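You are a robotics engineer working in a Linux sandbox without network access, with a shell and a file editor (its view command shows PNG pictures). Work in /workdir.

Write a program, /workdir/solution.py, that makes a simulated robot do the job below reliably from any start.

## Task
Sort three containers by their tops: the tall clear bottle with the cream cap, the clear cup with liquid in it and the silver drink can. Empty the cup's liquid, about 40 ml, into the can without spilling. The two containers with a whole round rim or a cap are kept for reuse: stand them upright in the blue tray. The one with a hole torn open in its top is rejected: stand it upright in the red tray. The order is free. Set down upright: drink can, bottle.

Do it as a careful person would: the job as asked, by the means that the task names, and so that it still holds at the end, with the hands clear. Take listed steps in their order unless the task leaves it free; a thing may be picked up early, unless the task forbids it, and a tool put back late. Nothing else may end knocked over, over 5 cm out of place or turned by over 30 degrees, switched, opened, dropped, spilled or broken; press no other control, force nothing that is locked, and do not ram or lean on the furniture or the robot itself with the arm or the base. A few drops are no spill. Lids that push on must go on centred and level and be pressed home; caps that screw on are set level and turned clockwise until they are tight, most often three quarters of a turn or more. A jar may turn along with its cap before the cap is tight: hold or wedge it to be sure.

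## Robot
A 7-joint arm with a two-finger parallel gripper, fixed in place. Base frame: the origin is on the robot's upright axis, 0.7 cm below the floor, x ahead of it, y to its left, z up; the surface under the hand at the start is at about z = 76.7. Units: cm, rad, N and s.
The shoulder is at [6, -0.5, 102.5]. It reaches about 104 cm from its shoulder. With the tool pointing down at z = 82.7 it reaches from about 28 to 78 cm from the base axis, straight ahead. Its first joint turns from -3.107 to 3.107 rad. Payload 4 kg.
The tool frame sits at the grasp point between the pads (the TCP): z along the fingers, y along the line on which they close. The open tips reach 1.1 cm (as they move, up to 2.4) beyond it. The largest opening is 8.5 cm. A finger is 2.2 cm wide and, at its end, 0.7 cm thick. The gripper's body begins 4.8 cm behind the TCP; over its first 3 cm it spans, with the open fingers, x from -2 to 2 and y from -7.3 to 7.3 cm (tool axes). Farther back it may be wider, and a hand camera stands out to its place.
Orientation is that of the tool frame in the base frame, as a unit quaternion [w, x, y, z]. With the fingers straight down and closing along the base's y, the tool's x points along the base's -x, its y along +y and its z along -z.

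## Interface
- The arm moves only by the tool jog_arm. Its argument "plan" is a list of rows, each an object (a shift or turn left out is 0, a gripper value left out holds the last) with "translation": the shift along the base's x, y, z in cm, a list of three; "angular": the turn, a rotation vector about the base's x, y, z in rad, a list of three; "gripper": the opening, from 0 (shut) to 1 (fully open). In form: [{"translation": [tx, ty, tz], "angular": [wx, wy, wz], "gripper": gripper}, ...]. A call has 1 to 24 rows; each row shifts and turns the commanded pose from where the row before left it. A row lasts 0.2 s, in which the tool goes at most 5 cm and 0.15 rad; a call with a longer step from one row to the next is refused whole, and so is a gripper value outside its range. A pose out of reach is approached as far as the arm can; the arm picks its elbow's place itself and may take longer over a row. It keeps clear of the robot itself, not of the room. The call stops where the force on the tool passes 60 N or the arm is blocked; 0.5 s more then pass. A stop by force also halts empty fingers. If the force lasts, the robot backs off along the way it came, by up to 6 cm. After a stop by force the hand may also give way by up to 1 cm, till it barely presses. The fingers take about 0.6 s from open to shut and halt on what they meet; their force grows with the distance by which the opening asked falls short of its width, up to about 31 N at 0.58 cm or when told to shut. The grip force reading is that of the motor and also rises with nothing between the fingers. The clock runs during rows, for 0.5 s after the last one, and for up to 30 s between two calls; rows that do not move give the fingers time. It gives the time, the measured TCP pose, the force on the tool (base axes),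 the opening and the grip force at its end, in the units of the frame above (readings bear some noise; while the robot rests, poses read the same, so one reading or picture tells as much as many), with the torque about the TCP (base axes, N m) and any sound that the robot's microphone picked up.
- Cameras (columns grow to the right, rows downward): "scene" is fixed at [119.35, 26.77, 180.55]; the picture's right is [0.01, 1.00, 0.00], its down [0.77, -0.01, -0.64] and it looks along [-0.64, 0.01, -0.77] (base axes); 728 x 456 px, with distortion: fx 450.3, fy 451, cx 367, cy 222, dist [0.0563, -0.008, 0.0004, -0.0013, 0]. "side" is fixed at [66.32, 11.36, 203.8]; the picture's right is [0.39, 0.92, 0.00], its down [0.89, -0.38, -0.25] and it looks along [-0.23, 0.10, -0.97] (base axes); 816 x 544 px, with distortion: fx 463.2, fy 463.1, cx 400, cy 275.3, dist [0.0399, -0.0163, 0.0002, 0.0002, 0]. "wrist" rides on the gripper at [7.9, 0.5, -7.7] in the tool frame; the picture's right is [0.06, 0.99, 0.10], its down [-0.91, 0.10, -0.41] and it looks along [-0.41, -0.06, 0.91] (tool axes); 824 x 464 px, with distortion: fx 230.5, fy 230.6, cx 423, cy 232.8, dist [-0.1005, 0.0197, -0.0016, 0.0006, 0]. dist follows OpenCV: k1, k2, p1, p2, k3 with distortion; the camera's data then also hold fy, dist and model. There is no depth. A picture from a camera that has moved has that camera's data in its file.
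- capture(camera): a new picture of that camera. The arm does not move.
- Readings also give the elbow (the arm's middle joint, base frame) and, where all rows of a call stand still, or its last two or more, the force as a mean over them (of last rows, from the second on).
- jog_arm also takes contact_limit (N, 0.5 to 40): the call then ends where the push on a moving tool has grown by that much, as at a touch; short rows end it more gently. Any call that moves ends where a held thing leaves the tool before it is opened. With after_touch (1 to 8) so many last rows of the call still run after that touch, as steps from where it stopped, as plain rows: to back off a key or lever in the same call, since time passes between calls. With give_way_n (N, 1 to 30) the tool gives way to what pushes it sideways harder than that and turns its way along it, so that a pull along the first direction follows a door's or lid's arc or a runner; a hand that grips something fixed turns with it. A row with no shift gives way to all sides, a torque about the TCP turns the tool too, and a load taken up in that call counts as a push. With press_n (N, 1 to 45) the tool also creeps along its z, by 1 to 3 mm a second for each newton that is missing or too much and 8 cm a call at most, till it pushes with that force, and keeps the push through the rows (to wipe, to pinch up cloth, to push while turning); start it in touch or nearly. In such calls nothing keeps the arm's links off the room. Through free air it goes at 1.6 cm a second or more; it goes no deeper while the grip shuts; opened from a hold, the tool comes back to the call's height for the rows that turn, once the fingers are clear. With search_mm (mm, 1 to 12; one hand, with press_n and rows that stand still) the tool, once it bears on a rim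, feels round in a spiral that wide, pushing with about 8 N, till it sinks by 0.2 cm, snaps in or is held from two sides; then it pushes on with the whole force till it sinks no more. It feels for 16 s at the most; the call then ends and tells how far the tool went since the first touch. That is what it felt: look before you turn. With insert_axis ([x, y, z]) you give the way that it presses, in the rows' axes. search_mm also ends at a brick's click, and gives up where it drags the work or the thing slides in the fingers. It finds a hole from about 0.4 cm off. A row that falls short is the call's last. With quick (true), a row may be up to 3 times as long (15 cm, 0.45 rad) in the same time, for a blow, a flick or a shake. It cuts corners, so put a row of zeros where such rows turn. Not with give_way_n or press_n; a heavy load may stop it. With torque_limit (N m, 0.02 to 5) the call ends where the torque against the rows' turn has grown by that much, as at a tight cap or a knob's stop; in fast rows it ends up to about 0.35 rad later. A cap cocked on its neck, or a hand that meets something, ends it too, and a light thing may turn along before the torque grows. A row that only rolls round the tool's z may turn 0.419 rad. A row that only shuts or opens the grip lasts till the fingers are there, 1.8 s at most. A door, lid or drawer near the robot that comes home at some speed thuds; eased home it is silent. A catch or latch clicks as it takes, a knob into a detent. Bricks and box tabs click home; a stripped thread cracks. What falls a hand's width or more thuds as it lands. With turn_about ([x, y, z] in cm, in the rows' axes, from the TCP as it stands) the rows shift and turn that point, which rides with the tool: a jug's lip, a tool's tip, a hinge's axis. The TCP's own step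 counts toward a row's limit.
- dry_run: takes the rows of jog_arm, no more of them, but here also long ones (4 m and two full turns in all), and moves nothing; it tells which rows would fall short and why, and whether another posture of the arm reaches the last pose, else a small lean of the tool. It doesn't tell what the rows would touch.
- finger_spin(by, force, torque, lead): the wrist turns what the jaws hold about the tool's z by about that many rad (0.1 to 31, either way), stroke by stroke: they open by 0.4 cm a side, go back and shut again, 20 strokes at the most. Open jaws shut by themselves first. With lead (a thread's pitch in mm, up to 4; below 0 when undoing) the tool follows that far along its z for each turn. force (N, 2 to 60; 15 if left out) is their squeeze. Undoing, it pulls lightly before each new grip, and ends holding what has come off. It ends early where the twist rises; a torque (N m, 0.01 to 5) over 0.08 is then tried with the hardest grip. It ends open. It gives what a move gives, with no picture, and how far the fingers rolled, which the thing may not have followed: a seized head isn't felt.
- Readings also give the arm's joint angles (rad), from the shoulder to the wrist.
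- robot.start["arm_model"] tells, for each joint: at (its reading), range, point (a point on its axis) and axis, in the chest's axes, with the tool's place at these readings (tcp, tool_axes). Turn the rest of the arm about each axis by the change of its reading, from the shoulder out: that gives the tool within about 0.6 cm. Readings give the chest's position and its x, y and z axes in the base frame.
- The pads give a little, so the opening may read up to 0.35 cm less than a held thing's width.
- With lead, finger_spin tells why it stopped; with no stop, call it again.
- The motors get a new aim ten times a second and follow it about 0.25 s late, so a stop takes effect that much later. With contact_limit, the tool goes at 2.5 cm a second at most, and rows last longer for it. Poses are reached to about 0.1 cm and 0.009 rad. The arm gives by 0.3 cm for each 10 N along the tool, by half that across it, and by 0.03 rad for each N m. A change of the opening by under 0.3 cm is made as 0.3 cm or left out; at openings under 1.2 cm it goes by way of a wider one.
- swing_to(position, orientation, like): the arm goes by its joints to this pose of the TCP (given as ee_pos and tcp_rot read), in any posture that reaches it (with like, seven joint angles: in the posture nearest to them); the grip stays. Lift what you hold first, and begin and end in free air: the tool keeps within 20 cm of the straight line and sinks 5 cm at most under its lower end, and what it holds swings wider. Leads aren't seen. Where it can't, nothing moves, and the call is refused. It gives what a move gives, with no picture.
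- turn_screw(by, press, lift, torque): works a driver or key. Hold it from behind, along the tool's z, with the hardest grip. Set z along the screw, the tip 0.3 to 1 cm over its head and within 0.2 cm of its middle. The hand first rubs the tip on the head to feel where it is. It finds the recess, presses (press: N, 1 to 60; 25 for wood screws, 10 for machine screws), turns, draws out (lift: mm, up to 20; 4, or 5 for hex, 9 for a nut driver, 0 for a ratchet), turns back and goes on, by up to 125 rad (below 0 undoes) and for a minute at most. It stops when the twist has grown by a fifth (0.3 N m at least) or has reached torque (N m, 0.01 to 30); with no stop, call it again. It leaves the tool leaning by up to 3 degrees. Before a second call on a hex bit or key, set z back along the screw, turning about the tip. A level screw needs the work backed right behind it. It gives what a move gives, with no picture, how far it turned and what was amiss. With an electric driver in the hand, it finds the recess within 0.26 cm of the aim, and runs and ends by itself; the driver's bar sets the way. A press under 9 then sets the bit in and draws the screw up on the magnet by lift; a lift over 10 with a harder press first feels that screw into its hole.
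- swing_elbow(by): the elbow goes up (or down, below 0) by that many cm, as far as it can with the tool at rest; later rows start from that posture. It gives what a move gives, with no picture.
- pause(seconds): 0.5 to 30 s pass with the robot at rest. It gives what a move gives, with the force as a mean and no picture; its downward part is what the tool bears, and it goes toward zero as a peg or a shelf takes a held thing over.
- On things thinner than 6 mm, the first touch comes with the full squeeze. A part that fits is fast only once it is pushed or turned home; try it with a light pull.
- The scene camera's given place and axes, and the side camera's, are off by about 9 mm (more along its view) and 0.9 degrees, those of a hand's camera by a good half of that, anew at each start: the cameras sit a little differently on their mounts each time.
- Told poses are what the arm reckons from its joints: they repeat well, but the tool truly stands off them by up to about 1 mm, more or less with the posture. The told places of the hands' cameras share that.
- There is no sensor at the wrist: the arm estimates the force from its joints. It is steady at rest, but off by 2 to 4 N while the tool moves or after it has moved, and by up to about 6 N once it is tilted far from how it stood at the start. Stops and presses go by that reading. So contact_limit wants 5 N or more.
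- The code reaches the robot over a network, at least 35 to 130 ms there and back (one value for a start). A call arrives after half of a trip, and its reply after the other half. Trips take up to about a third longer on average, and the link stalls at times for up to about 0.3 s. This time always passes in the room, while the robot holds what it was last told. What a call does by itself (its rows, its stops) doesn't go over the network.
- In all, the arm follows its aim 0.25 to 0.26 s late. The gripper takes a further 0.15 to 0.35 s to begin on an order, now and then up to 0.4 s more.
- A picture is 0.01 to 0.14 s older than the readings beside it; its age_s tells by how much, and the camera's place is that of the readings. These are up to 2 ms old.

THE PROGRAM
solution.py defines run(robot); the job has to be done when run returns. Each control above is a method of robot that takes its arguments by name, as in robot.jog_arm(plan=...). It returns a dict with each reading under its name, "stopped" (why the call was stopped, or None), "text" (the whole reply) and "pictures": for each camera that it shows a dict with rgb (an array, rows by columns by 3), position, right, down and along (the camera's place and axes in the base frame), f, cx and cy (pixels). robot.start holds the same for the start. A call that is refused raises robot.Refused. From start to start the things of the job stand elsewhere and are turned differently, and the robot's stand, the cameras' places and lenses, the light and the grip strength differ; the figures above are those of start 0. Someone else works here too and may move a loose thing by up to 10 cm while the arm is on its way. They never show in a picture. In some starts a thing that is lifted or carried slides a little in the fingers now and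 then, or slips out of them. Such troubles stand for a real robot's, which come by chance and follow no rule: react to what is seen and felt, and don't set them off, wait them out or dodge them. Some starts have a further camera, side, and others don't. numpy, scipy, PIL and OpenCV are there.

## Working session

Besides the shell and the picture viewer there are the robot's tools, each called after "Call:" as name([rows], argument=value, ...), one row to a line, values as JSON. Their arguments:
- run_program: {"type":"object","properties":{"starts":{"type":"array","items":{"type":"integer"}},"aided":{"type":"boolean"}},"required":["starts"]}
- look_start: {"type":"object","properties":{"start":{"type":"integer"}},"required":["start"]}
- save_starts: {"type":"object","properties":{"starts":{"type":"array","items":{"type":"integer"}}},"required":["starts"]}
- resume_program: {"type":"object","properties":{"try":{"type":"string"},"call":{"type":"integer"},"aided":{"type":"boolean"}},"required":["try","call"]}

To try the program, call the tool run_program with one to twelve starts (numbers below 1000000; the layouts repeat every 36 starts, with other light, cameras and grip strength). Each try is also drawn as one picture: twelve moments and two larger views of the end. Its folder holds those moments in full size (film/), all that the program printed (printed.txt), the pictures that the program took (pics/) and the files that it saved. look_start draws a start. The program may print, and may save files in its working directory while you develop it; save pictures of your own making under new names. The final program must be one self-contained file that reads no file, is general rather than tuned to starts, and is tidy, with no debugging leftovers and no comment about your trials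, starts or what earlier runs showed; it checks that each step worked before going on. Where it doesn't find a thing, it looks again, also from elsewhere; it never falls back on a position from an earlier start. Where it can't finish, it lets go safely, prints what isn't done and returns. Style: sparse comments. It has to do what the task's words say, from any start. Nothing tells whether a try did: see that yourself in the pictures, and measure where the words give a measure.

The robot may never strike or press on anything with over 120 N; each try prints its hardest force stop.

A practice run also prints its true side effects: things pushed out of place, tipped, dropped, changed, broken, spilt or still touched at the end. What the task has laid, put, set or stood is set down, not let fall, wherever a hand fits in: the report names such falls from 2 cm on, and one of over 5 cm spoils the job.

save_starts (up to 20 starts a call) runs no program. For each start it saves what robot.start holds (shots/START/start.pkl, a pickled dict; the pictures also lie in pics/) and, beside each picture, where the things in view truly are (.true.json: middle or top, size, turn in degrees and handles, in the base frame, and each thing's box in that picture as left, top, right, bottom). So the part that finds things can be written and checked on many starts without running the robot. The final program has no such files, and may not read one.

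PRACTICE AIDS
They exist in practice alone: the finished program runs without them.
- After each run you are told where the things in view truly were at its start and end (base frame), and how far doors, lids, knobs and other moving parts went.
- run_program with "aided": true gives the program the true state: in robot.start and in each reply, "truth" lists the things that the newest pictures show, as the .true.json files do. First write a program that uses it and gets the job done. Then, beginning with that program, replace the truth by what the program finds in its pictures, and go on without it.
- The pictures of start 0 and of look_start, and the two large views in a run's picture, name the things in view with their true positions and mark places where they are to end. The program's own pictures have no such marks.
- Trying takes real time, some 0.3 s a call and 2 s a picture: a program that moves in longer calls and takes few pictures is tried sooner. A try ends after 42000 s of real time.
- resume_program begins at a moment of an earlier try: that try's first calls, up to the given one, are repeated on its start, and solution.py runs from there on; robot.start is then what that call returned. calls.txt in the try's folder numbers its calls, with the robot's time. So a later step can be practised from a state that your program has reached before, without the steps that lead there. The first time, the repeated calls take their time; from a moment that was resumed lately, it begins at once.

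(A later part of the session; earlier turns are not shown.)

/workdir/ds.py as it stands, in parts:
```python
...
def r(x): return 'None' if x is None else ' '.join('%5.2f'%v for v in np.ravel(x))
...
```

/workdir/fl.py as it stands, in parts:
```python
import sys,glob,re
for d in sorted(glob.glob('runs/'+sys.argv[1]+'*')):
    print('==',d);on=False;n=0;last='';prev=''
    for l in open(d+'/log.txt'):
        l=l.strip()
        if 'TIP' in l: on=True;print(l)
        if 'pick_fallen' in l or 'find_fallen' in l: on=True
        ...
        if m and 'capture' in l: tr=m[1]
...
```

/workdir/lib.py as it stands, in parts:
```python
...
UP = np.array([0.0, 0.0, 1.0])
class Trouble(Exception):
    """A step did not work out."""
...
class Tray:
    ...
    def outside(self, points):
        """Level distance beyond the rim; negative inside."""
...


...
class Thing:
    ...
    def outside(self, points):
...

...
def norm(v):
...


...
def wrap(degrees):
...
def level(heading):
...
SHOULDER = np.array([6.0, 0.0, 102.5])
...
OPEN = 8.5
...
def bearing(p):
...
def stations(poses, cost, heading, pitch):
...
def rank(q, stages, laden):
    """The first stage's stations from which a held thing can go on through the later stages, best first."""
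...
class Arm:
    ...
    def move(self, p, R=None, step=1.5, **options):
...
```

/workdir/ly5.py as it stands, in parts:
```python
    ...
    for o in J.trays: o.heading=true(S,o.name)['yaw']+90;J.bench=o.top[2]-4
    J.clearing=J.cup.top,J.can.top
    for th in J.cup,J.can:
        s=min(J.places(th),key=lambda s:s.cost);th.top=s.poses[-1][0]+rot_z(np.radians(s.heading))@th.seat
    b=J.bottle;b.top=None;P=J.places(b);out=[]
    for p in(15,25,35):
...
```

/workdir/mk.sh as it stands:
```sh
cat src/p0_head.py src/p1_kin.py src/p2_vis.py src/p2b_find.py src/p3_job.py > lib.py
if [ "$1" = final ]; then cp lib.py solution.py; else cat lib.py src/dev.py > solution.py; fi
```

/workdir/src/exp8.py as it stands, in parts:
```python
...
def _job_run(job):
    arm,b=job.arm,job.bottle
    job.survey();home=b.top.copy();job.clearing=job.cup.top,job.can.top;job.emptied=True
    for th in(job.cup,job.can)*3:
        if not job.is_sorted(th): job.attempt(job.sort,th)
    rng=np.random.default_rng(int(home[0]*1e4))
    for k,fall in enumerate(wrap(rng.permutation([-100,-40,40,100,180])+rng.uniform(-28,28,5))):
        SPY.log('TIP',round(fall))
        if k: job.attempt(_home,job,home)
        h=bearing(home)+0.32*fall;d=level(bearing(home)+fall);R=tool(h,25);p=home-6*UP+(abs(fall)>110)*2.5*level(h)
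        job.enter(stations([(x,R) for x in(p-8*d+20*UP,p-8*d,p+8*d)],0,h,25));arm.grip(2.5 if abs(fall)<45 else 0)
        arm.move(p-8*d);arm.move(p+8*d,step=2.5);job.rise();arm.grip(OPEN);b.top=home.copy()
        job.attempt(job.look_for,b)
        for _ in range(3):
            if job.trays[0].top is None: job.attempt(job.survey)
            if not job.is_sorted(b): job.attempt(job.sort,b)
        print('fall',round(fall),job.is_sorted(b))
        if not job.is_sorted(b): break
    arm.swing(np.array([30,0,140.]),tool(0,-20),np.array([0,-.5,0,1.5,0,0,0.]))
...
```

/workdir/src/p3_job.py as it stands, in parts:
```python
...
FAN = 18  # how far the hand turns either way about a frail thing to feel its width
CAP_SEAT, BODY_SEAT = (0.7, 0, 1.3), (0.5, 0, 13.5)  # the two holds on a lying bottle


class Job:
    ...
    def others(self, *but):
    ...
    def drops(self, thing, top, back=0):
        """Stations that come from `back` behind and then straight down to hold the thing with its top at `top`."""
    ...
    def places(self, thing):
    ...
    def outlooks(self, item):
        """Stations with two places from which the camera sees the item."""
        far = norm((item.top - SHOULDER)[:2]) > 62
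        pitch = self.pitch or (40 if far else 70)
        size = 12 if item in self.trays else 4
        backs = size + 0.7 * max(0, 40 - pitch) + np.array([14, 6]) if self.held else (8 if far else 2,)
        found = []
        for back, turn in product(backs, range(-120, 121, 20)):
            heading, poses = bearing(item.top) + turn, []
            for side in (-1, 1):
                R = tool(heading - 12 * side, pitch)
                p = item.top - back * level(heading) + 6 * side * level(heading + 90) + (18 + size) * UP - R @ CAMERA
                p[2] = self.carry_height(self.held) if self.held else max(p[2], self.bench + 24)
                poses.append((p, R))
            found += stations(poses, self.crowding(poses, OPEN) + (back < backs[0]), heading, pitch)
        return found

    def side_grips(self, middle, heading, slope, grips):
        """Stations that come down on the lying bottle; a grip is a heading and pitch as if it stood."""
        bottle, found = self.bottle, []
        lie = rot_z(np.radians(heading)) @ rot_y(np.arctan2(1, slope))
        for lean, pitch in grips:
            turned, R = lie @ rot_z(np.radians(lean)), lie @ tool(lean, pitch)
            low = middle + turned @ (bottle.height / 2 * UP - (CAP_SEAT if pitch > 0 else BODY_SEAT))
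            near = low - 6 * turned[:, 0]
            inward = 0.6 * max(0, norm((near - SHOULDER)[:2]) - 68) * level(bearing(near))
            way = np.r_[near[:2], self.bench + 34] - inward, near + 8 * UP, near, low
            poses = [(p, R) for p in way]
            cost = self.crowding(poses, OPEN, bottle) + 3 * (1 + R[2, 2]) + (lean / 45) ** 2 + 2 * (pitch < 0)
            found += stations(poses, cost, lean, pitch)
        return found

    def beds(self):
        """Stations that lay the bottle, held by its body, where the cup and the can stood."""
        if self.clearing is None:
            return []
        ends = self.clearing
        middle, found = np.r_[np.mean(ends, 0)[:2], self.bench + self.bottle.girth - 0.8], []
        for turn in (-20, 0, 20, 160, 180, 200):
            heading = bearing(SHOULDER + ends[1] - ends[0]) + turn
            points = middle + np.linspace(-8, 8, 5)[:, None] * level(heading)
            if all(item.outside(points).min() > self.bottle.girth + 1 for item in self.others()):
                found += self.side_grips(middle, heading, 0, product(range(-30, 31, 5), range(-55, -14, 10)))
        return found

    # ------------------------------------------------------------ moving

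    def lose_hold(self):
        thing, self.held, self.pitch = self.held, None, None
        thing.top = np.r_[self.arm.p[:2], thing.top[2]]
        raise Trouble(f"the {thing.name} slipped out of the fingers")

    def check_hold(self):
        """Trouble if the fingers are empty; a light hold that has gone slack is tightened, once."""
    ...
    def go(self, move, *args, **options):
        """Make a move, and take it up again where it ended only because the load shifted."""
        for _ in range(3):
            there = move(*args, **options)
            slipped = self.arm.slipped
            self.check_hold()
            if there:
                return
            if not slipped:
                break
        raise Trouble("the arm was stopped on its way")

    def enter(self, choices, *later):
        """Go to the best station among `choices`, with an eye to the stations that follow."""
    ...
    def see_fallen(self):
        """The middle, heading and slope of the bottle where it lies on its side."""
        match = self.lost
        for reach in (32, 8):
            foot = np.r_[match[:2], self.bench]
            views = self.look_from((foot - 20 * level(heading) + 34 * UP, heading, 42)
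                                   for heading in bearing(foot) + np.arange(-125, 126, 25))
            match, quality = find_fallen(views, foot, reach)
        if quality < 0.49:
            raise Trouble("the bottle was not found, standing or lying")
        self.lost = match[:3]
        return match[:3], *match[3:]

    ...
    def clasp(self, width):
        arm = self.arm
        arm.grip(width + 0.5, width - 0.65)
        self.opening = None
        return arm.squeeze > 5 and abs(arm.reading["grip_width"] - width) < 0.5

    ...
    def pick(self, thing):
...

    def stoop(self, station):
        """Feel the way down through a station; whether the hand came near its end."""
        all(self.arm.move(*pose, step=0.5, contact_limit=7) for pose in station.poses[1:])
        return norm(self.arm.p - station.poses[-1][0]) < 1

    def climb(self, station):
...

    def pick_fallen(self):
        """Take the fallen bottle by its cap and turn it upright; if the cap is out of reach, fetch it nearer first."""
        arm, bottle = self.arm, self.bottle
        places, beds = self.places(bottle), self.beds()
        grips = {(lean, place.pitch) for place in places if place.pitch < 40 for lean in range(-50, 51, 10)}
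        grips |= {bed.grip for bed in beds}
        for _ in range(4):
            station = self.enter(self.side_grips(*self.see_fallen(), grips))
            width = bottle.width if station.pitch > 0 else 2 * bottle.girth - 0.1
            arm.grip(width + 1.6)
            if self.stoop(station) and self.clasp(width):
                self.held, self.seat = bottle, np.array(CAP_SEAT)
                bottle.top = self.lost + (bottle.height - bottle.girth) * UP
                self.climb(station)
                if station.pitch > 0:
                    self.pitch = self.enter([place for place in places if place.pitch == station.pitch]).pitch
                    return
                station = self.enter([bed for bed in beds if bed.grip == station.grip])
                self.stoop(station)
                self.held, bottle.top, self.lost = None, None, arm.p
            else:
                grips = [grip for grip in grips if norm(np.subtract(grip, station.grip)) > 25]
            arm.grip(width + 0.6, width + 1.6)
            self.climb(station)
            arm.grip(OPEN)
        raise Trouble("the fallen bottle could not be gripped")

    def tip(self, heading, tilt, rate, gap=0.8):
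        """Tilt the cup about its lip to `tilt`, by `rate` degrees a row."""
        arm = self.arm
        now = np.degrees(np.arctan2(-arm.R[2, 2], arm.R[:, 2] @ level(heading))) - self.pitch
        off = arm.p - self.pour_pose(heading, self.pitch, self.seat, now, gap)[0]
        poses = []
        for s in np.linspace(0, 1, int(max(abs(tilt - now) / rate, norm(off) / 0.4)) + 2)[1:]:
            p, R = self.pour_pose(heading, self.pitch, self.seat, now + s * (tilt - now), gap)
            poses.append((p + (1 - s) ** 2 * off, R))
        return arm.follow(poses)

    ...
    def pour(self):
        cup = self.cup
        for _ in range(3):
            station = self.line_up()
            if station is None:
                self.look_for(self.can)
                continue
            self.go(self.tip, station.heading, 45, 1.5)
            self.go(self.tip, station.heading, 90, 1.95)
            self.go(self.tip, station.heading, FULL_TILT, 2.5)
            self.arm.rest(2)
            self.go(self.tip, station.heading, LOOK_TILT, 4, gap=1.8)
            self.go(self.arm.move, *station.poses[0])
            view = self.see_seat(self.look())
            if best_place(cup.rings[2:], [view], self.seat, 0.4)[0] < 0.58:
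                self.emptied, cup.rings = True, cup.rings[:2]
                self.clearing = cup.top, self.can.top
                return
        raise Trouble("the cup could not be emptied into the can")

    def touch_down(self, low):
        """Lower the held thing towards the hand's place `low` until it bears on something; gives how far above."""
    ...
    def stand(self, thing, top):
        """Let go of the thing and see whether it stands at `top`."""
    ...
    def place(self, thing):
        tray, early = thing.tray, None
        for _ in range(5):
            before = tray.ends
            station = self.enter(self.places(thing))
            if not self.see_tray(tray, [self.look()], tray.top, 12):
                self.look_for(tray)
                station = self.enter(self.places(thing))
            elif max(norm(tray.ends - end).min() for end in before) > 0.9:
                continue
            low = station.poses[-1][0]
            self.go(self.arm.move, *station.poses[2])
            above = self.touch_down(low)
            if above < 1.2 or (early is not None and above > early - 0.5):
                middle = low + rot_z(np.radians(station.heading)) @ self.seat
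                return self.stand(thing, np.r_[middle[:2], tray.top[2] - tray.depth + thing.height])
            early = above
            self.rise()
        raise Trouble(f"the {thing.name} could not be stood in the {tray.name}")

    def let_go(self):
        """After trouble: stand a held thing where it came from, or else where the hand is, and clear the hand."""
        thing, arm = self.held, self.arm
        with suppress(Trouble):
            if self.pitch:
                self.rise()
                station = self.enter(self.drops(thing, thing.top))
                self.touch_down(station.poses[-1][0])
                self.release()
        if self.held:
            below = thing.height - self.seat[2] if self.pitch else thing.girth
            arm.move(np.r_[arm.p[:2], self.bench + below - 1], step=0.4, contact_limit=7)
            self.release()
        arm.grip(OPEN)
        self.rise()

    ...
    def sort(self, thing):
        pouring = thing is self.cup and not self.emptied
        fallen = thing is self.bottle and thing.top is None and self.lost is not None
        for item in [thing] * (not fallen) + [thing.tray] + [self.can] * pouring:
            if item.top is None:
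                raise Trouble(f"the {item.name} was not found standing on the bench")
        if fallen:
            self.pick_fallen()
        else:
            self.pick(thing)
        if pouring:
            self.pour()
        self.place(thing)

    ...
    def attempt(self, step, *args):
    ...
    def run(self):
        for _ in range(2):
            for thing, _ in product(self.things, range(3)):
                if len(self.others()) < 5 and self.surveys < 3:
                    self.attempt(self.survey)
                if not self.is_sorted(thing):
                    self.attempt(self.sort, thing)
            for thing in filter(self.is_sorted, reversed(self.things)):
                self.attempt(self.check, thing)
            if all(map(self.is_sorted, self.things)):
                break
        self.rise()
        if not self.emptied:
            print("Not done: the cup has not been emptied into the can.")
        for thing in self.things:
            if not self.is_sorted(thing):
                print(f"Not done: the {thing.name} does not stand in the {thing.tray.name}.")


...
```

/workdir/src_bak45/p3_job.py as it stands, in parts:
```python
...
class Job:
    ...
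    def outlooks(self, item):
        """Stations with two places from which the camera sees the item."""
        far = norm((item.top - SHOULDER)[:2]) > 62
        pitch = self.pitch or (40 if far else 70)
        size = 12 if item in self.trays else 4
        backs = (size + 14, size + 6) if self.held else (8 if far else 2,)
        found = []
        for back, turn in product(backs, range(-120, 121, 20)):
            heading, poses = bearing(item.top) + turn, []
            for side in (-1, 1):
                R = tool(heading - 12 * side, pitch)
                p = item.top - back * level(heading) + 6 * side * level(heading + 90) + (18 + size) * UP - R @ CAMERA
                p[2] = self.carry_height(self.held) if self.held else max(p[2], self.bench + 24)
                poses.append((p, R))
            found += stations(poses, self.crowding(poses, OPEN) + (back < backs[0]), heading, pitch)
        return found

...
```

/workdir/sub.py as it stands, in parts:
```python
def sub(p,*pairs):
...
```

View /workdir/tmp_b.png

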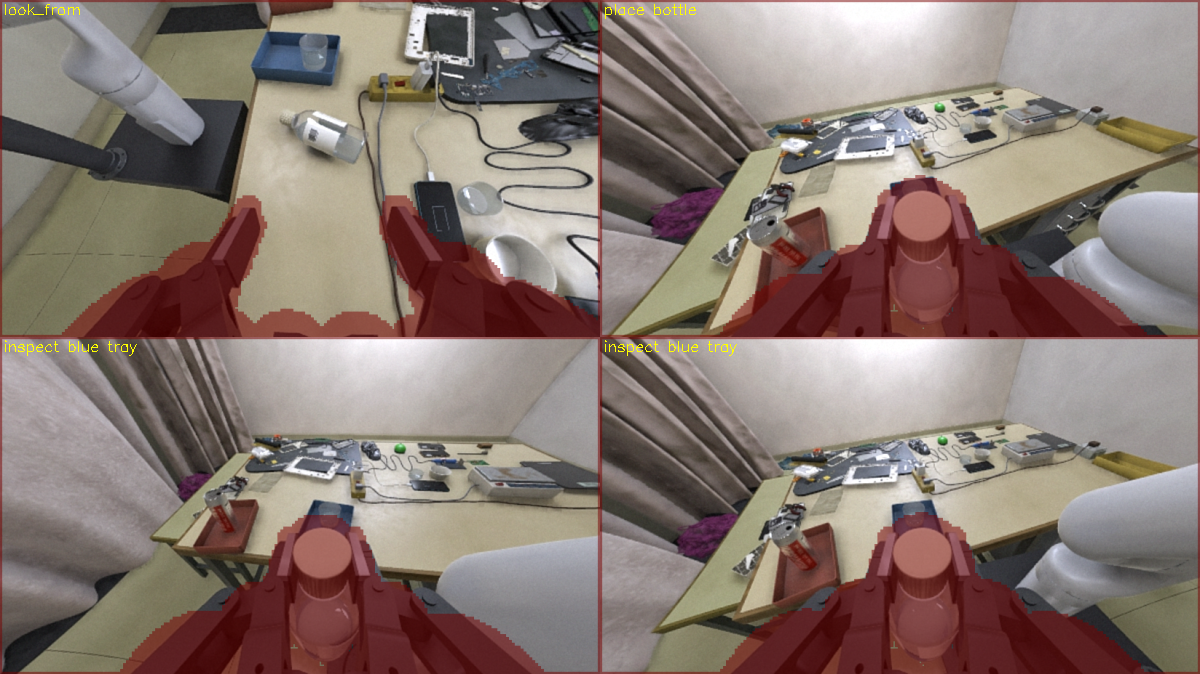

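```bash
cd /workdir && L=runs/051_start13/log.txt; n=$(grep -n "^485 " $L | head -1 | cut -d: -f1); sed -n "$n,$((n+42))p" $L | grep -v "^  File\|^    " | cut -c1-250
```

```text
485 jog_arm 901.9 [23.15, -87.69, 88.41] F [0.1, 0.0, 2.3] g 8.53 0.1 q [-1.44, 1.15, 0.18, 0.77, 2.21, -0.6, -2.33]  
486 jog_arm 905.4 [24.3, -87.6, 82.46] F [-0.1, 1.8, 2.7] g 8.53 0.1 q [-1.44, 1.23, 0.11, 0.79, 2.18, -0.5, -2.24]  
   # stoop [] -> True
487 jog_arm 906.9 [24.29, -87.61, 82.55] F [-0.1, 1.9, 3.0] g 7.24 0.0 q [-1.44, 1.23, 0.11, 0.79, 2.18, -0.5, -2.24]  
488 jog_arm 908.3 [24.28, -87.61, 82.6] F [-0.1, 1.9, 3.8] g 6.26 10.3 q [-1.44, 1.23, 0.11, 0.79, 2.18, -0.5, -2.24]  
   # clasp [] -> True
489 jog_arm 910.2 [23.23, -87.71, 88.48] F [-0.1, 1.5, 0.1] g 6.19 9.9 q [-1.44, 1.15, 0.16, 0.77, 2.24, -0.59, -2.34]  
490 jog_arm 912.8 [23.17, -87.67, 96.43] F [-1.3, 1.1, -0.9] g 6.19 10.6 q [-1.41, 1.08, 0.28, 0.68, 2.27, -0.74, -2.49]  
491 jog_arm 917.5 [20.8, -75.11, 110.65] F [-1.2, 1.9, 0.5] g 6.19 10.6 q [-1.38, 0.62, 0.26, 1.14, 2.33, -0.76, -2.44]  
   # REFUSED swing_to it found no way there; nothing moved
   # DRY would fall short: row 7, 8, 9, 10, 11, 12, 13, 14, 15, 16 (row 7: joint 7 at its end (1 is at the shoulder); short by 4.0 cm and 0.244 rad; another posture of the arm reaches the last pose)
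   # TROUBLE Traceback (most recent call last):
<run_path>.Trouble: the arm found no way there

494 jog_arm 923.1 [20.78, -75.05, 104.07] F [-1.4, 0.4, 1.7] g 6.19 10.5 q [-1.43, 0.66, 0.17, 1.28, 2.24, -0.6, -2.28]  
495 jog_arm 929.3 [20.71, -75.08, 89.91] F [-2.2, -0.6, 1.4] g 6.19 9.9 q [-1.62, 0.85, -0.18, 1.43, 1.98, -0.27, -1.8] STOP stopped in row 24: the held thing left the tool; the commanded pose is now the measured one NOTE ['stopped in row 24: the hel
496 jog_arm 930.8 [20.72, -75.08, 89.93] F [-0.8, -1.0, 2.0] g 6.87 0.1 q [-1.62, 0.85, -0.18, 1.43, 1.98, -0.27, -1.8]  
497 jog_arm 932.4 [20.72, -75.08, 89.92] F [-0.8, -1.0, 2.0] g 8.53 0.0 q [-1.62, 0.85, -0.18, 1.43, 1.98, -0.27, -1.8]  
498 jog_arm 935.1 [20.69, -75.06, 103.58] F [-1.6, -1.0, 0.8] g 8.53 0.0 q [-1.43, 0.66, 0.17, 1.28, 2.22, -0.6, -2.26]  
499 jog_arm 936.3 [20.69, -75.07, 103.58] F [-1.6, -1.0, 0.9] g 8.53 0.1 q [-1.43, 0.66, 0.17, 1.28, 2.22, -0.6, -2.26]  
500 jog_arm 937.6 [20.71, -75.08, 106.61] F [-1.3, 0.3, 0.8] g 8.53 0.0 q [-1.41, 0.64, 0.2, 1.23, 2.28, -0.66, -2.34]  
501 swing_to 941.1 [26.03, -91.75, 110.68] F [-2.2, 0.0, 0.9] g 8.53 0.0 q [-1.32, 0.96, 0.31, 0.88, 1.42, -0.37, -1.58]  
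   # enter [] -> station turn 10 pitch 15 cost 1.17 q[-1.33, 0.97, 0.3, 0.88, 1.41, -0.37, -1.56]
504 capture approach bottle bottle [15.3, -80.4, 80.5] tilt 87 yaw 25.0 rel [-10.7, 11.3, -30.2]
   # best_place [] -> [0.29, [25.97, -91.4, 96.86]]
   # spot_thing ['bottle[25.97, -91.76, 96.86]'] -> None
505 jog_arm 943.2 [26.0, -91.74, 110.72] F [-2.2, 0.0, 1.0] g 8.53 0.1 q [-1.32, 0.96, 0.3, 0.88, 1.42, -0.37, -1.58]  
506 jog_arm 944.4 [26.0, -91.74, 110.72] F [-2.2, 0.0, 1.0] g 8.53 0.0 q [-1.32, 0.96, 0.3, 0.88, 1.42, -0.37, -1.58]  
507 jog_arm 945.7 [26.01, -91.74, 113.76] F [-1.2, -1.0, -0.1] g 8.53 0.0 q [-1.31, 0.94, 0.37, 0.83, 1.57, -0.4, -1.78]  
508 swing_to 952.0 [18.77, -86.03, 107.8] F [-0.7, -0.4, 1.6] g 8.53 0.0 q [-1.75, 1.01, -0.87, 0.68, 0.6, 0.77, 0.15]  
   # enter [] -> station turn -3 pitch 40 cost 1.46 q[-1.77, 1.0, -0.9, 0.69, 0.62, 0.78, 0.14]
```

```bash
cd /workdir && python3 - <<'E'
from sub import sub
import re
p='src/p3_job.py';s=open(p).read()
a=s.index('    def beds(self)');b=s.index('    # ------------------------------------------------------------ moving')
s=s[:a]+'''    def beds(self):
        """For each grip on the fallen bottle, stations that lay or stand it where the cup and the can stood."""
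        bottle, (foot, along), found = self.bottle, self.clearing, {}

        def free(points):
            return all(item.outside(points).min() > bottle.girth + 1 for item in self.others())

        for heading in along + np.array([-20, 0, 20, 160, 180, 200]):
            if free(foot + np.linspace(-8, 8, 5)[:, None] * level(heading)):
                for bed in self.side_grips(foot + (bottle.girth - 0.8) * UP, heading, 0, BODY_GRIPS):
                    found.setdefault(bed.grip, []).append(bed)
        for bed, lean in product(self.drops(bottle, foot + bottle.height * UP), range(-50, 51, 10)):
            if bed.pitch < 40 and free(foot):
                found.setdefault((lean, bed.pitch), []).append(bed)
        return found

'''+s[b:]
a=s.index('    def pick_fallen(self)');b=s.index('    def tip(self')
s=s[:a]+s[b:]
a=s.index('    def stoop(self');b=s.index('    def tip(self')
helpers=s[a:b];s=s[:a]+s[b:]
b=s.index('    def let_go(self')
s=s[:b]+helpers+'''    def stand_up(self):
        """Stand the fallen bottle up by its cap; if that is out of reach, first fetch it nearer by its body."""
        arm, bottle, beds = self.arm, self.bottle, self.beds()
        for _ in range(4):
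            station = self.enter([replace(grip, cost=grip.cost + min(bed.cost for bed in beds[grip.grip]) / 2)
                                  for grip in self.side_grips(*self.see_fallen(), beds)])
            width = bottle.width if station.pitch > 0 else 2 * bottle.girth - 0.1
            arm.grip(width + 1.6)
            if self.stoop(station) and self.clasp(width):
                self.held, self.seat = bottle, np.array(CAP_SEAT)
                bottle.top = self.clearing[0] + bottle.height * UP
                self.climb(station)
                station = self.enter(beds[station.grip])
                if station.pitch > 0:
                    self.pitch = station.pitch
                    self.touch_down(station.poses[-1][0])
                    return self.stand(bottle, bottle.top)
                self.stoop(station)
                self.held, bottle.top, self.lost = None, None, arm.p
            else:
                beds = {grip: beds[grip] for grip in beds if norm(np.subtract(grip, station.grip)) > 25}
            arm.grip(width + 0.6, width + 1.6)
            self.climb(station)
            arm.grip(OPEN)
        raise Trouble("the fallen bottle could not be stood up")

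'''+s[b:]
open(p,'w').write(s)
sub(p,
("size + 0.7 * max(0, 40 - pitch) + np.array([14, 6]) if","(size + 14, size + 6) if"),
("""        fallen = thing is self.bottle and thing.top is None and self.lost is not None
        for item in [thing] * (not fallen) + [thing.tray] + [self.can] * pouring:
""","""        if thing is self.bottle and thing.top is None and self.lost is not None and self.clearing:
            self.stand_up()
        for item in [thing, thing.tray] + [self.can] * pouring:
"""),
("""        if fallen:
            self.pick_fallen()
        else:
            self.pick(thing)
""","""        self.pick(thing)
"""),
("""                self.clearing = cup.top, self.can.top
""","""                across = self.can.top - cup.top
                self.clearing = np.r_[(cup.top + across / 2)[:2], self.bench], bearing(SHOULDER + across)
"""),
("""on a lying bottle
""","""on a lying bottle
BODY_GRIPS = list(product(range(-30, 31, 5), range(-55, -14, 10)))
"""),
("- width) < 0.5","- width) < 0.6"),
(" + (lean / 45) ** 2 + 2 * (pitch < 0)"," + (lean / 45) ** 2 + (pitch < 0)"),
("""        if quality < 0.49:
""","""        if quality < 0.49:
            self.lost = (self.lost + self.clearing[0]) / 2
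"""),
("""            arm.move(np.r_[arm.p[:2], self.bench + below - 1], step=0.4, contact_limit=7)
""","""            self.creep([(np.r_[arm.p[:2], self.bench + below - 1], arm.R)])
"""),
('''    def stoop(self, station):
        """Feel the way down through a station; whether the hand came near its end."""
        all(self.arm.move(*pose, step=0.5, contact_limit=7) for pose in station.poses[1:])
        return norm(self.arm.p - station.poses[-1][0]) < 1
''','''    def creep(self, poses):
        """Go through the poses until something is touched; whether the hand came near the last one."""
        with suppress(Trouble):
            for pose in poses:
                self.go(self.arm.move, *pose, step=0.4, contact_limit=7)
        return norm(self.arm.p - poses[-1][0]) < 1
'''),
("if self.stoop(station) and","if self.creep(station.poses[1:]) and"),
("                self.stoop(station)\n","                self.creep(station.poses[1:])\n"),
("product(self.things, range(3))","product(self.things, range(4))"))
sub('src/dev.py',("'stoop'","'creep'"))
sub('src/exp8.py',("wrap(rng.permutation([-100,-40,40,100,180])+rng.uniform(-28,28,5))","wrap(rng.permutation([-100,-30,30,100])+rng.uniform(-30,30,4))"),
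("        job.enter(stations([(x,R) for x in(p-8*d+20*UP,p-8*d,p+8*d)],0,h,25));arm","        try: job.enter(stations([(x,R) for x in(p-8*d+20*UP,p-8*d,p+8*d)],0,h,25))\n        except Trouble: continue\n        arm"),
("        if k: job.attempt(_home,job,home)\n","        for _ in range(3):\n            if b.top is not None and norm((b.top-home)[:2])>2: job.attempt(_home,job,home)\n        if b.top is None: break\n"),
("for _ in range(3):\n            if job.trays","for _ in range(5):\n            if job.trays"))
E
sed -i 's/stoop/creep/g' fl.py; sh mk.sh; python3 - <<'E'
import re
s=open('/workdir/ly5.py').read()
s=s.replace("J.clearing=J.cup.top,J.can.top","ac=J.can.top-J.cup.top;J.clearing=np.r_[(J.cup.top+ac/2)[:2],J.bench],bearing(SHOULDER+ac);home=J.bottle.top")
s=s[:s.index("    b=J.bottle;")]+'''    b=J.bottle;b.top=None;B=J.beds();out=['%d'%len(B.get((0,p),[])) for p in(15,25,35)]+['body',sum(g[1]<0 for g in B),'|']
    for fall in(-90,-60,-30,0,30,60,75,90,180):
        h=bearing(home)+fall;G=J.side_grips(np.r_[home[:2],J.bench+5]+12*level(h),h,0,B)
        g=min(G,key=lambda g:g.cost+min(x.cost for x in B[g.grip])/2,default=None);out.append('NONE' if g is None else '%d,%d(%d)'%(*g.grip,len(B[g.grip])))
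    b.top=J.clearing[0]+b.height*UP;r=rank(np.array([0,0,0,1.7,0,1,0.]),[J.drops(b,b.top),J.places(b)],False)
    print(i,*out,'| pick',r[0].pitch if r else None,flush=True)
'''
open('/workdir/ly5.py','w').write(s)
E
python3 ly5.py
```

```text
0 48 56 70 body 63 | 40,15(48) 20,-45(7) 5,-55(14) 5,-55(14) -15,-45(25) -20,-45(26) -25,-25(21) -40,15(48) -10,25(56) | pick 45
1 48 58 66 body 65 | 30,15(48) 15,-25(19) 10,-35(23) 0,-35(29) -10,-35(31) -15,-25(24) -15,-25(24) -30,15(48) 10,15(48) | pick 45
2 48 54 70 body 65 | 30,15(48) 15,-35(20) 5,-45(26) -5,-45(26) -5,-45(26) -15,-35(20) -20,-25(18) -30,15(48) 10,25(54) | pick 45
3 57 66 80 body 64 | 30,15(57) 15,-35(28) 10,-35(30) -5,-45(23) -10,-35(18) -15,-35(15) -20,-25(10) -30,15(57) -10,25(66) | pick 45
4 48 56 70 body 64 | 40,15(48) 20,-35(10) 10,-45(18) 5,-45(19) -10,-45(27) -20,-35(27) -25,-15(19) -40,15(48) -10,25(56) | pick 45
5 48 56 70 body 63 | 40,15(48) 20,-35(7) 5,-45(17) 5,-45(17) -10,-45(27) -20,-35(27) -25,-15(19) -40,15(48) -10,25(56) | pick 45
6 56 66 78 body 65 | 40,15(56) 20,-35(21) 5,-45(26) 5,-45(26) -5,-45(24) -20,-35(11) -20,-25(10) -40,15(56) 10,25(66) | pick 45
7 48 62 68 body 54 | 30,15(48) 15,-35(2) -5,-45(9) -5,-45(9) -10,-35(16) -15,-35(14) -20,-15(21) -30,15(48) -10,25(62) | pick 45
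8 50 62 68 body 65 | 40,15(50) 20,-35(27) 10,-45(28) -5,-45(18) -10,-45(17) -20,-35(11) -25,-15(10) -40,15(50) 10,25(62) | pick 45
9 55 64 82 body 64 | 40,15(55) 20,-35(7) 10,-45(18) 5,-45(19) -10,-45(28) -20,-35(27) -25,-15(18) -40,15(55) 10,25(64) | pick 45
10 46 56 66 body 33 | 30,15(46) 20,-15(13) 10,-35(1) 5,-35(1) -15,-35(1) -20,-15(14) -20,-15(14) -30,15(46) -10,25(56) | pick 45
11 52 62 80 body 59 | 40,15(52) 20,-45(3) 15,-45(4) -5,-55(13) -5,-55(13) -25,-35(25) -25,-25(28) -40,15(52) 10,25(62) | pick 45
12 50 58 78 body 65 | 30,15(50) 15,-35(22) 5,-45(27) 0,-45(26) -5,-45(27) -15,-35(22) -20,-25(20) -30,15(50) -10,25(58) | pick 45
13 46 54 68 body 40 | 40,15(46) 20,-25(17) 15,-35(3) 10,-45(1) 20,-55(3) -25,-15(10) -25,-15(10) -40,15(46) -10,25(54) | pick 45
14 52 60 80 body 43 | 40,15(52) 20,-35(17) 10,-45(7) 10,-45(7) 5,-55(4) -25,-15(3) -25,-15(3) -40,15(52) -10,25(60) | pick 45
15 49 62 74 body 59 | 40,15(49) 15,-45(6) 5,-45(8) 5,-45(8) -10,-45(19) -20,-35(28) -25,-15(24) -40,15(49) 10,25(62) | pick 45
16 50 58 78 body 65 | 30,15(50) 15,-25(24) 5,-35(30) 0,-35(28) -10,-35(23) -15,-25(23) -15,-25(23) -30,15(50) 10,25(58) | pick 45
17 50 60 74 body 48 | 30,15(50) 25,-15(7) -5,-55(5) -10,-45(8) -10,-45(8) -15,-35(12) -20,-25(25) -30,15(50) -10,25(60) | pick 45
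18 49 60 58 body 65 | 40,15(49) 15,-35(16) 5,-45(20) 0,-45(22) -5,-45(23) -20,-35(24) -20,-25(23) -40,15(49) 10,25(60) | pick 45
19 55 64 80 body 65 | 40,15(55) 20,-35(17) 10,-45(25) 0,-45(27) -10,-45(28) -20,-35(21) -25,-15(14) -40,15(55) -10,25(64) | pick 45
20 50 60 70 body 63 | 40,15(50) 15,-45(8) 10,-45(16) 0,-45(19) -10,-45(21) -20,-35(29) -25,-15(21) -40,15(50) 10,25(60) | pick 45
21 56 58 88 body 50 | 30,15(56) 15,-35(18) 5,-45(8) 5,-45(8) 0,-45(7) -10,-55(4) -20,-15(15) -30,15(56) -10,25(58) | pick 45
22 55 56 82 body 45 | 40,15(55) 20,-35(18) 10,-45(8) 10,-45(8) 5,-55(4) -25,-15(3) -25,-15(3) -40,15(55) 10,25(56) | pick 45
23 57 66 80 body 56 | 50,15(57) 25,-45(3) 10,-55(5) 5,-55(9) -10,-55(15) -25,-35(25) -30,-15(24) -50,15(57) 10,25(66) | pick 45
24 48 60 76 body 44 | 40,15(48) 20,-35(12) 15,-45(5) 15,-55(4) 5,-55(2) -30,-15(6) -25,-15(8) -40,15(48) -10,25(60) | pick 45
25 58 66 78 body 65 | 50,15(58) 25,-35(15) 10,-55(21) -5,-55(22) -10,-55(23) -25,-35(12) -30,-25(5) -50,15(58) 10,25(66) | pick 45
26 52 60 82 body 50 | 40,15(52) 15,-55(2) 5,-55(3) -5,-55(6) -5,-55(6) -20,-35(18) -25,-25(31) -40,15(52) 10,25(60) | pick 45
27 58 66 80 body 44 | 40,15(58) 20,-45(15) 15,-45(10) 5,-55(4) 0,-55(4) NONE -25,-15(2) -40,15(58) 10,25(66) | pick 45
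28 55 68 90 body 65 | 50,15(55) 25,-45(21) 10,-55(24) 5,-55(24) -10,-55(17) -25,-45(10) -30,-25(4) -50,15(55) 10,25(68) | pick 45
29 55 64 82 body 44 | 40,15(55) 30,-15(3) 0,-55(4) -10,-55(5) -15,-45(8) -20,-45(9) -25,-25(23) -40,15(55) -10,25(64) | pick 45
30 48 60 76 body 65 | 50,15(48) 25,-35(15) 10,-55(20) 5,-55(21) -10,-55(22) -25,-35(17) -30,-25(9) -50,15(48) 10,25(60) | pick 45
31 57 68 78 body 62 | 40,15(57) 20,-35(4) 10,-45(13) 0,-45(17) -10,-45(27) -20,-35(25) -25,-15(21) -40,15(57) -10,25(68) | pick 45
32 56 66 80 body 62 | 50,15(56) 25,-35(26) 10,-55(20) -5,-55(13) -10,-55(13) -25,-45(5) -30,-35(3) -50,15(56) 10,25(66) | pick 45
33 49 62 70 body 42 | 30,15(49) 20,-25(17) 10,-35(4) 10,-45(1) -5,-35(1) -25,-15(12) -20,-15(15) -30,15(49) -10,25(62) | pick 45
34 48 58 68 body 65 | 40,15(48) 20,-35(20) 10,-45(25) 0,-45(27) -10,-45(26) -20,-35(21) -20,-25(19) -40,15(48) -10,25(58) | pick 45
35 48 58 60 body 56 | 30,15(48) 15,-25(12) 10,-35(6) -10,-45(9) -15,-35(15) -15,-35(15) -20,-15(21) -30,15(48) -10,15(48) | pick 45
```

```bash
cd /workdir && sh mk.sh && cat src/exp8.py >> solution.py && python3 -m py_compile solution.py && echo ok
```

```text
ok
```

Call:
run_program(starts=[10,23,35,32], aided=true)

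```text
start 10: the program crashed; ended at 500 s after 278 calls; force stops 0; side effects: alcohol bottle tipped; picture: runs/052_start10/film.png
truly, at the start (base frame, cm): alcohol dipping cup middle [24.5, 4.7, 79.2], turned 32.0 degrees; empty drink can middle [37.4, 9.2, 83.5], turned -1.0 degrees; blue sorting tray middle [27.7, 29.5, 78.2], turned -136.0 degrees; red sorting tray middle [32.1, 61.6, 78.2], turned -173.0 degrees; alcohol bottle middle [83.1, 18.0, 85.8], turned -155.0 degrees; grey heating plate cord middle [52.5, -9.0, 76.9]; blue test phone middle [60.0, -12.2, 76.6], turned 91.0 degrees; white charging plug middle [59.9, -4.5, 76.6], turned 88.0 degrees; white charging lead middle [58.5, 8.7, 80.3]; brown power strip cord middle [49.5, -26.7, 76.8]; clear screw pot middle [66.9, -8.6, 77.6], turned -89.0 degrees; heating plate switch middle [56.4, -33.9, 81.1], turned to -11.0 degrees (shut -11.0, open 11.0); grey USB plug middle [59.5, 17.5, 83.4], turned 1.0 degrees; grey heating plate plug middle [51.7, 17.4, 79.3], turned 1.0 degrees; white cleaning dish middle [68.1, -18.6, 77.9], turned -89.0 degrees; white phone charger middle [59.5, 17.5, 80.4], turned 1.0 degrees
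truly, at the end (base frame, cm): alcohol dipping cup middle [24.6, 32.8, 79.6], turned 38.0 degrees; empty drink can middle [32.1, 61.8, 83.9], turned 27.0 degrees; blue sorting tray middle [27.7, 29.5, 78.2], turned -136.0 degrees; red sorting tray middle [32.1, 61.6, 78.2], turned -173.0 degrees; alcohol bottle middle [74.5, 26.5, 81.1], turned -155.0 degrees; grey USB plug middle [59.5, 17.5, 83.4], turned 1.0 degrees; black iron plug middle [63.1, 17.5, 79.3], turned 1.0 degrees; white phone charger middle [59.5, 17.5, 80.4], turned 1.0 degrees; grey phone board middle [75.3, 15.4, 77.6], turned -89.0 degrees; cream side rail middle [71.5, 20.7, 77.5], turned -95.0 degrees; dark green phone board middle [71.8, 17.4, 77.5], turned -89.0 degrees; black precision screwdriver middle [78.3, 24.7, 77.8], turned -104.0 degrees; small blue contact board middle [75.7, 26.3, 77.6], turned -100.0 degrees; bottle cap middle [71.6, 34.2, 80.5], turned -155.0 degrees; long blue tablet board middle [82.7, 22.2, 77.5], turned -91.0 degrees; black antenna flex middle [82.5, 25.9, 77.4], turned -90.0 degrees
truly, parts that move: heating plate switch turns from -11 (shut) to 11 (open) degrees: -11 at the start, -11 to -11 on the way, -11 at the end; power strip switch turns from -11 (shut) to 11 (open) degrees: -11 at the start, -11 to -11 on the way, -11 at the end; pliers handle turns from 0 (shut) to 32 (open) degrees: -0 at the start, -0 to -0 on the way, -0 at the end; tweezer leaf turns from 0 (shut) to 4 (open) degrees: -0 at the start, -0 to -0 on the way, -0 at the end; soldering iron switch turns from -11 (shut) to 11 (open) degrees: -11 at the start, -11 to -11 on the way, -11 at the end; parts scale tare button slides from 0 (shut) to 2 (open) mm: -0 at the start, -0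 to -0 on the way, -0 at the end
Trouble: the bottle is no longer where it stood.
Traceback (most recent call last):
  File "solution.py", line 1333, in run
    try:_run(SPY)
        ~~~~^^^^^
  File "solution.py", line 1265, in run
    Job(robot).run()
    ~~~~~~~~~~~~~~^^
  File "solution.py", line 1363, in _job_run
    if not job.is_sorted(b): job.attempt(job.sort,b)
                             ~~~~~~~~~~~^^^^^^^^^^^^
  File "solution.py", line 1240, in attempt
    step(*args)
    ~~~~^^^^^^^
  File "solution.py", line 1225, in sort
    self.stand_up()
    ~~~~~~~~~~~~~^^
  File "solution.py", line 1176, in stand_up
    arm, bottle, beds = self.arm, self.bottle, self.beds()
                                               ~~~~~~~~~^^
  File "solution.py", line 827, in beds
    for heading in along + np.array([-20, 0, 20, 160, 180, 200]):
                   ~~~~~~^~~~~~~~~~~~~~~~~~~~~~~~~~~~~~~~~~~~~~~
ValueError: operands could not be broadcast together with shapes (3,) (6,)

start 23: the program crashed; ended at 497 s after 281 calls; force stops 0; side effects: alcohol bottle tipped; jack flex was pushed out of place; picture: runs/052_start23/film.png
truly, at the start (base frame, cm): alcohol dipping cup middle [47.5, 0.6, 78.7], turned -94.0 degrees; empty drink can middle [39.2, 8.6, 83.0], turned -102.0 degrees; blue sorting tray middle [37.1, 32.6, 77.7], turned -146.0 degrees; red sorting tray middle [38.3, 61.1, 77.7], turned -179.0 degrees; alcohol bottle middle [90.5, 16.4, 85.3], turned -158.0 degrees
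truly, at the end (base frame, cm): alcohol dipping cup middle [34.6, 36.4, 79.1], turned -54.0 degrees; empty drink can middle [38.2, 61.3, 83.4], turned -83.0 degrees; blue sorting tray middle [37.1, 32.6, 77.7], turned -146.0 degrees; red sorting tray middle [38.3, 61.1, 77.7], turned -179.0 degrees; alcohol bottle middle [98.7, 24.7, 80.9], turned 126.0 degrees; grey USB plug middle [66.8, 17.1, 82.9], turned -2.0 degrees; black iron plug middle [70.4, 17.0, 78.8], turned -2.0 degrees; white phone charger middle [66.8, 17.1, 79.9], turned -2.0 degrees; grey phone board middle [82.5, 14.2, 77.1], turned -92.0 degrees; cream side rail middle [80.4, 19.2, 77.0], turned -94.0 degrees; dark green phone board middle [79.1, 16.4, 77.0], turned -92.0 degrees; small blue contact board middle [84.5, 23.9, 77.2], turned -99.0 degrees; black precision screwdriver middle [86.0, 23.3, 77.3], turned -107.0 degrees; long blue tablet board middle [90.3, 20.5, 77.0], turned -92.0 degrees; black antenna flex middle [90.3, 24.3, 76.9], turned -93.0 degrees; white charging lead middle [64.8, 8.2, 79.7]
truly, parts that move: heating plate switch turns from -11 (shut) to 11 (open) degrees: -11 at the start, -11 to -11 on the way, -11 at the end; power strip switch turns from -11 (shut) to 11 (open) degrees: -11 at the start, -11 to -11 on the way, -11 at the end; tweezer leaf turns from 0 (shut) to 4 (open) degrees: -0 at the start, -0 to -0 on the way, -0 at the end; soldering iron switch turns from -11 (shut) to 11 (open) degrees: -11 at the start, -11 to -11 on the way, -11 at the end; parts scale tare button slides from 0 (shut) to 2 (open) mm: -0 at the start, -0 to -0 on the way, -0 at the end; pliers handle turns from 0 (shut) to 32 (open) degrees: 0 at the start, 0 to 0 on the way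, 0 at the end
Trouble: the bottle is no longer where it stood.
Traceback (most recent call last):
  File "solution.py", line 1333, in run
    try:_run(SPY)
        ~~~~^^^^^
  File "solution.py", line 1265, in run
    Job(robot).run()
    ~~~~~~~~~~~~~~^^
  File "solution.py", line 1363, in _job_run
    if not job.is_sorted(b): job.attempt(job.sort,b)
                             ~~~~~~~~~~~^^^^^^^^^^^^
  File "solution.py", line 1240, in attempt
    step(*args)
    ~~~~^^^^^^^
  File "solution.py", line 1225, in sort
    self.stand_up()
    ~~~~~~~~~~~~~^^
  File "solution.py", line 1176, in stand_up
    arm, bottle, beds = self.arm, self.bottle, self.beds()
                                               ~~~~~~~~~^^
  File "solution.py", line 827, in beds
    for heading in along + np.array([-20, 0, 20, 160, 180, 200]):
                   ~~~~~~^~~~~~~~~~~~~~~~~~~~~~~~~~~~~~~~~~~~~~~
ValueError: operands could not be broadcast together with shapes (3,) (6,)

start 35: the program crashed; ended at 527 s after 294 calls; force stops 0; side effects: alcohol bottle tipped; picture: runs/052_start35/film.png
truly, at the start (base frame, cm): alcohol dipping cup middle [33.9, -0.5, 78.4], turned 109.0 degrees; empty drink can middle [25.8, 5.3, 82.6], turned 151.0 degrees; blue sorting tray middle [39.1, 33.6, 77.3], turned -82.0 degrees; red sorting tray middle [39.1, 62.9, 77.3], turned 86.0 degrees; alcohol bottle middle [83.8, 13.3, 84.9], turned -159.0 degrees
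truly, at the end (base frame, cm): alcohol dipping cup middle [43.6, 34.2, 78.8], turned 33.0 degrees; empty drink can middle [39.2, 62.9, 83.0], turned -95.0 degrees; blue sorting tray middle [39.1, 33.6, 77.3], turned -82.0 degrees; red sorting tray middle [39.2, 62.9, 77.3], turned 86.0 degrees; alcohol bottle middle [74.8, 20.0, 80.3], turned -162.0 degrees; grey USB plug middle [60.2, 14.2, 82.6], turned -3.0 degrees; bottle cap middle [70.8, 27.2, 80.7], turned -162.0 degrees; black iron plug middle [63.8, 14.0, 78.5], turned -3.0 degrees; white phone charger middle [60.2, 14.2, 79.6], turned -3.0 degrees; grey phone board middle [75.9, 11.1, 76.7], turned -93.0 degrees; dark green phone board middle [72.5, 13.3, 76.6], turned -93.0 degrees; cream side rail middle [71.6, 16.2, 76.7], turned -91.0 degrees; black precision screwdriver middle [79.4, 20.2, 77.0], turned -108.0 degrees; small blue contact board middle [77.3, 23.5, 76.8], turned -94.0 degrees; long blue tablet board middle [83.7, 17.3, 76.6], turned -93.0 degrees; black antenna flex middle [83.7, 21.1, 76.6], turned -94.0 degrees
truly, parts that move: heating plate switch turns from -11 (shut) to 11 (open) degrees: -11 at the start, -11 to -11 on the way, -11 at the end; power strip switch turns from -11 (shut) to 11 (open) degrees: -11 at the start, -11 to -11 on the way, -11 at the end; pliers handle turns from 0 (shut) to 32 (open) degrees: 0 at the start, 0 to 0 on the way, 0 at the end; tweezer leaf turns from 0 (shut) to 4 (open) degrees: -0 at the start, -0 to -0 on the way, -0 at the end; soldering iron switch turns from -11 (shut) to 11 (open) degrees: -11 at the start, -11 to -11 on the way, -11 at the end; parts scale tare button slides from 0 (shut) to 2 (open) mm: -0 at the start, -0 to -0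 on the way, -0 at the end
Trouble: the bottle is no longer where it stood.
Traceback (most recent call last):
  File "solution.py", line 1333, in run
    try:_run(SPY)
        ~~~~^^^^^
  File "solution.py", line 1265, in run
    Job(robot).run()
    ~~~~~~~~~~~~~~^^
  File "solution.py", line 1363, in _job_run
    if not job.is_sorted(b): job.attempt(job.sort,b)
                             ~~~~~~~~~~~^^^^^^^^^^^^
  File "solution.py", line 1240, in attempt
    step(*args)
    ~~~~^^^^^^^
  File "solution.py", line 1225, in sort
    self.stand_up()
    ~~~~~~~~~~~~~^^
  File "solution.py", line 1176, in stand_up
    arm, bottle, beds = self.arm, self.bottle, self.beds()
                                               ~~~~~~~~~^^
  File "solution.py", line 827, in beds
    for heading in along + np.array([-20, 0, 20, 160, 180, 200]):
                   ~~~~~~^~~~~~~~~~~~~~~~~~~~~~~~~~~~~~~~~~~~~~~
ValueError: operands could not be broadcast together with shapes (3,) (6,)

start 32: the program crashed; ended at 506 s after 278 calls; force stops 0; side effects: alcohol bottle tipped; picture: runs/052_start32/film.png
truly, at the start (base frame, cm): alcohol dipping cup middle [16.6, -31.0, 78.9], turned -111.0 degrees; empty drink can middle [35.7, -28.0, 83.2], turned 15.0 degrees; blue sorting tray middle [54.2, -20.3, 77.9], turned -130.0 degrees; red sorting tray middle [68.1, 5.7, 77.9], turned 170.0 degrees; alcohol bottle middle [68.3, -59.8, 85.5], turned 154.0 degrees
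truly, at the end (base frame, cm): alcohol dipping cup middle [50.5, -17.5, 79.3], turned -45.0 degrees; empty drink can middle [68.1, 5.4, 83.6], turned 81.0 degrees; blue sorting tray middle [54.2, -20.3, 77.9], turned -130.0 degrees; red sorting tray middle [68.1, 5.7, 77.9], turned 170.0 degrees; alcohol bottle middle [74.8, -68.5, 81.0], turned -121.0 degrees; black precision screwdriver middle [70.3, -51.8, 77.5], turned -154.0 degrees; small blue contact board middle [69.8, -50.4, 77.3], turned -147.0 degrees; grey USB plug middle [52.9, -41.9, 83.1], turned -50.0 degrees; black antenna flex middle [74.0, -54.4, 77.1], turned -140.0 degrees; cream side rail middle [63.6, -50.5, 77.2], turned -141.0 degrees; long blue tablet board middle [71.2, -57.0, 77.2], turned -140.0 degrees; grey phone board middle [61.3, -55.5, 77.3], turned -140.0 degrees; beige insulating film middle [78.8, -53.1, 77.2], its own corners [[80.0, -51.9, 77.2], [77.3, -52.7, 77.2], [77.7, -54.2, 77.2], [80.4, -53.5, 77.2]], 100% lying open; bent steel strip middle [77.0, -56.8, 77.1], turned -140.0 degrees; jack flex board middle [73.1, -60.0, 77.3], turned -135.0 degrees; dark green phone board middle [60.6, -51.5, 77.2], turned -139.0 degrees
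truly, parts that move: heating plate switch turns from -11 (shut) to 11 (open) degrees: -11 at the start, -11 to -11 on the way, -11 at the end; power strip switch turns from -11 (shut) to 11 (open) degrees: -11 at the start, -11 to -11 on the way, -11 at the end; pliers handle turns from 0 (shut) to 32 (open) degrees: -0 at the start, -0 to -0 on the way, -0 at the end; tweezer leaf turns from 0 (shut) to 4 (open) degrees: -0 at the start, -0 to -0 on the way, -0 at the end; soldering iron switch turns from -11 (shut) to 11 (open) degrees: -11 at the start, -11 to -11 on the way, -11 at the end
Trouble: the bottle is no longer where it stood.
Traceback (most recent call last):
  File "solution.py", line 1333, in run
    try:_run(SPY)
        ~~~~^^^^^
  File "solution.py", line 1265, in run
    Job(robot).run()
    ~~~~~~~~~~~~~~^^
  File "solution.py", line 1363, in _job_run
    if not job.is_sorted(b): job.attempt(job.sort,b)
                             ~~~~~~~~~~~^^^^^^^^^^^^
  File "solution.py", line 1240, in attempt
    step(*args)
    ~~~~^^^^^^^
  File "solution.py", line 1225, in sort
    self.stand_up()
    ~~~~~~~~~~~~~^^
  File "solution.py", line 1176, in stand_up
    arm, bottle, beds = self.arm, self.bottle, self.beds()
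                                               ~~~~~~~~~^^
  File "solution.py", line 827, in beds
    for heading in along + np.array([-20, 0, 20, 160, 180, 200]):
                   ~~~~~~^~~~~~~~~~~~~~~~~~~~~~~~~~~~~~~~~~~~~~~
ValueError: operands could not be broadcast together with shapes (3,) (6,)
```

```bash
cd /workdir && python3 fl.py 052
```

```text
== runs/052_start10
# TIP 77
== runs/052_start23
# TIP -117
# TIP 35
== runs/052_start32
# TIP 124
# TIP -11
== runs/052_start35
# TIP 109
```

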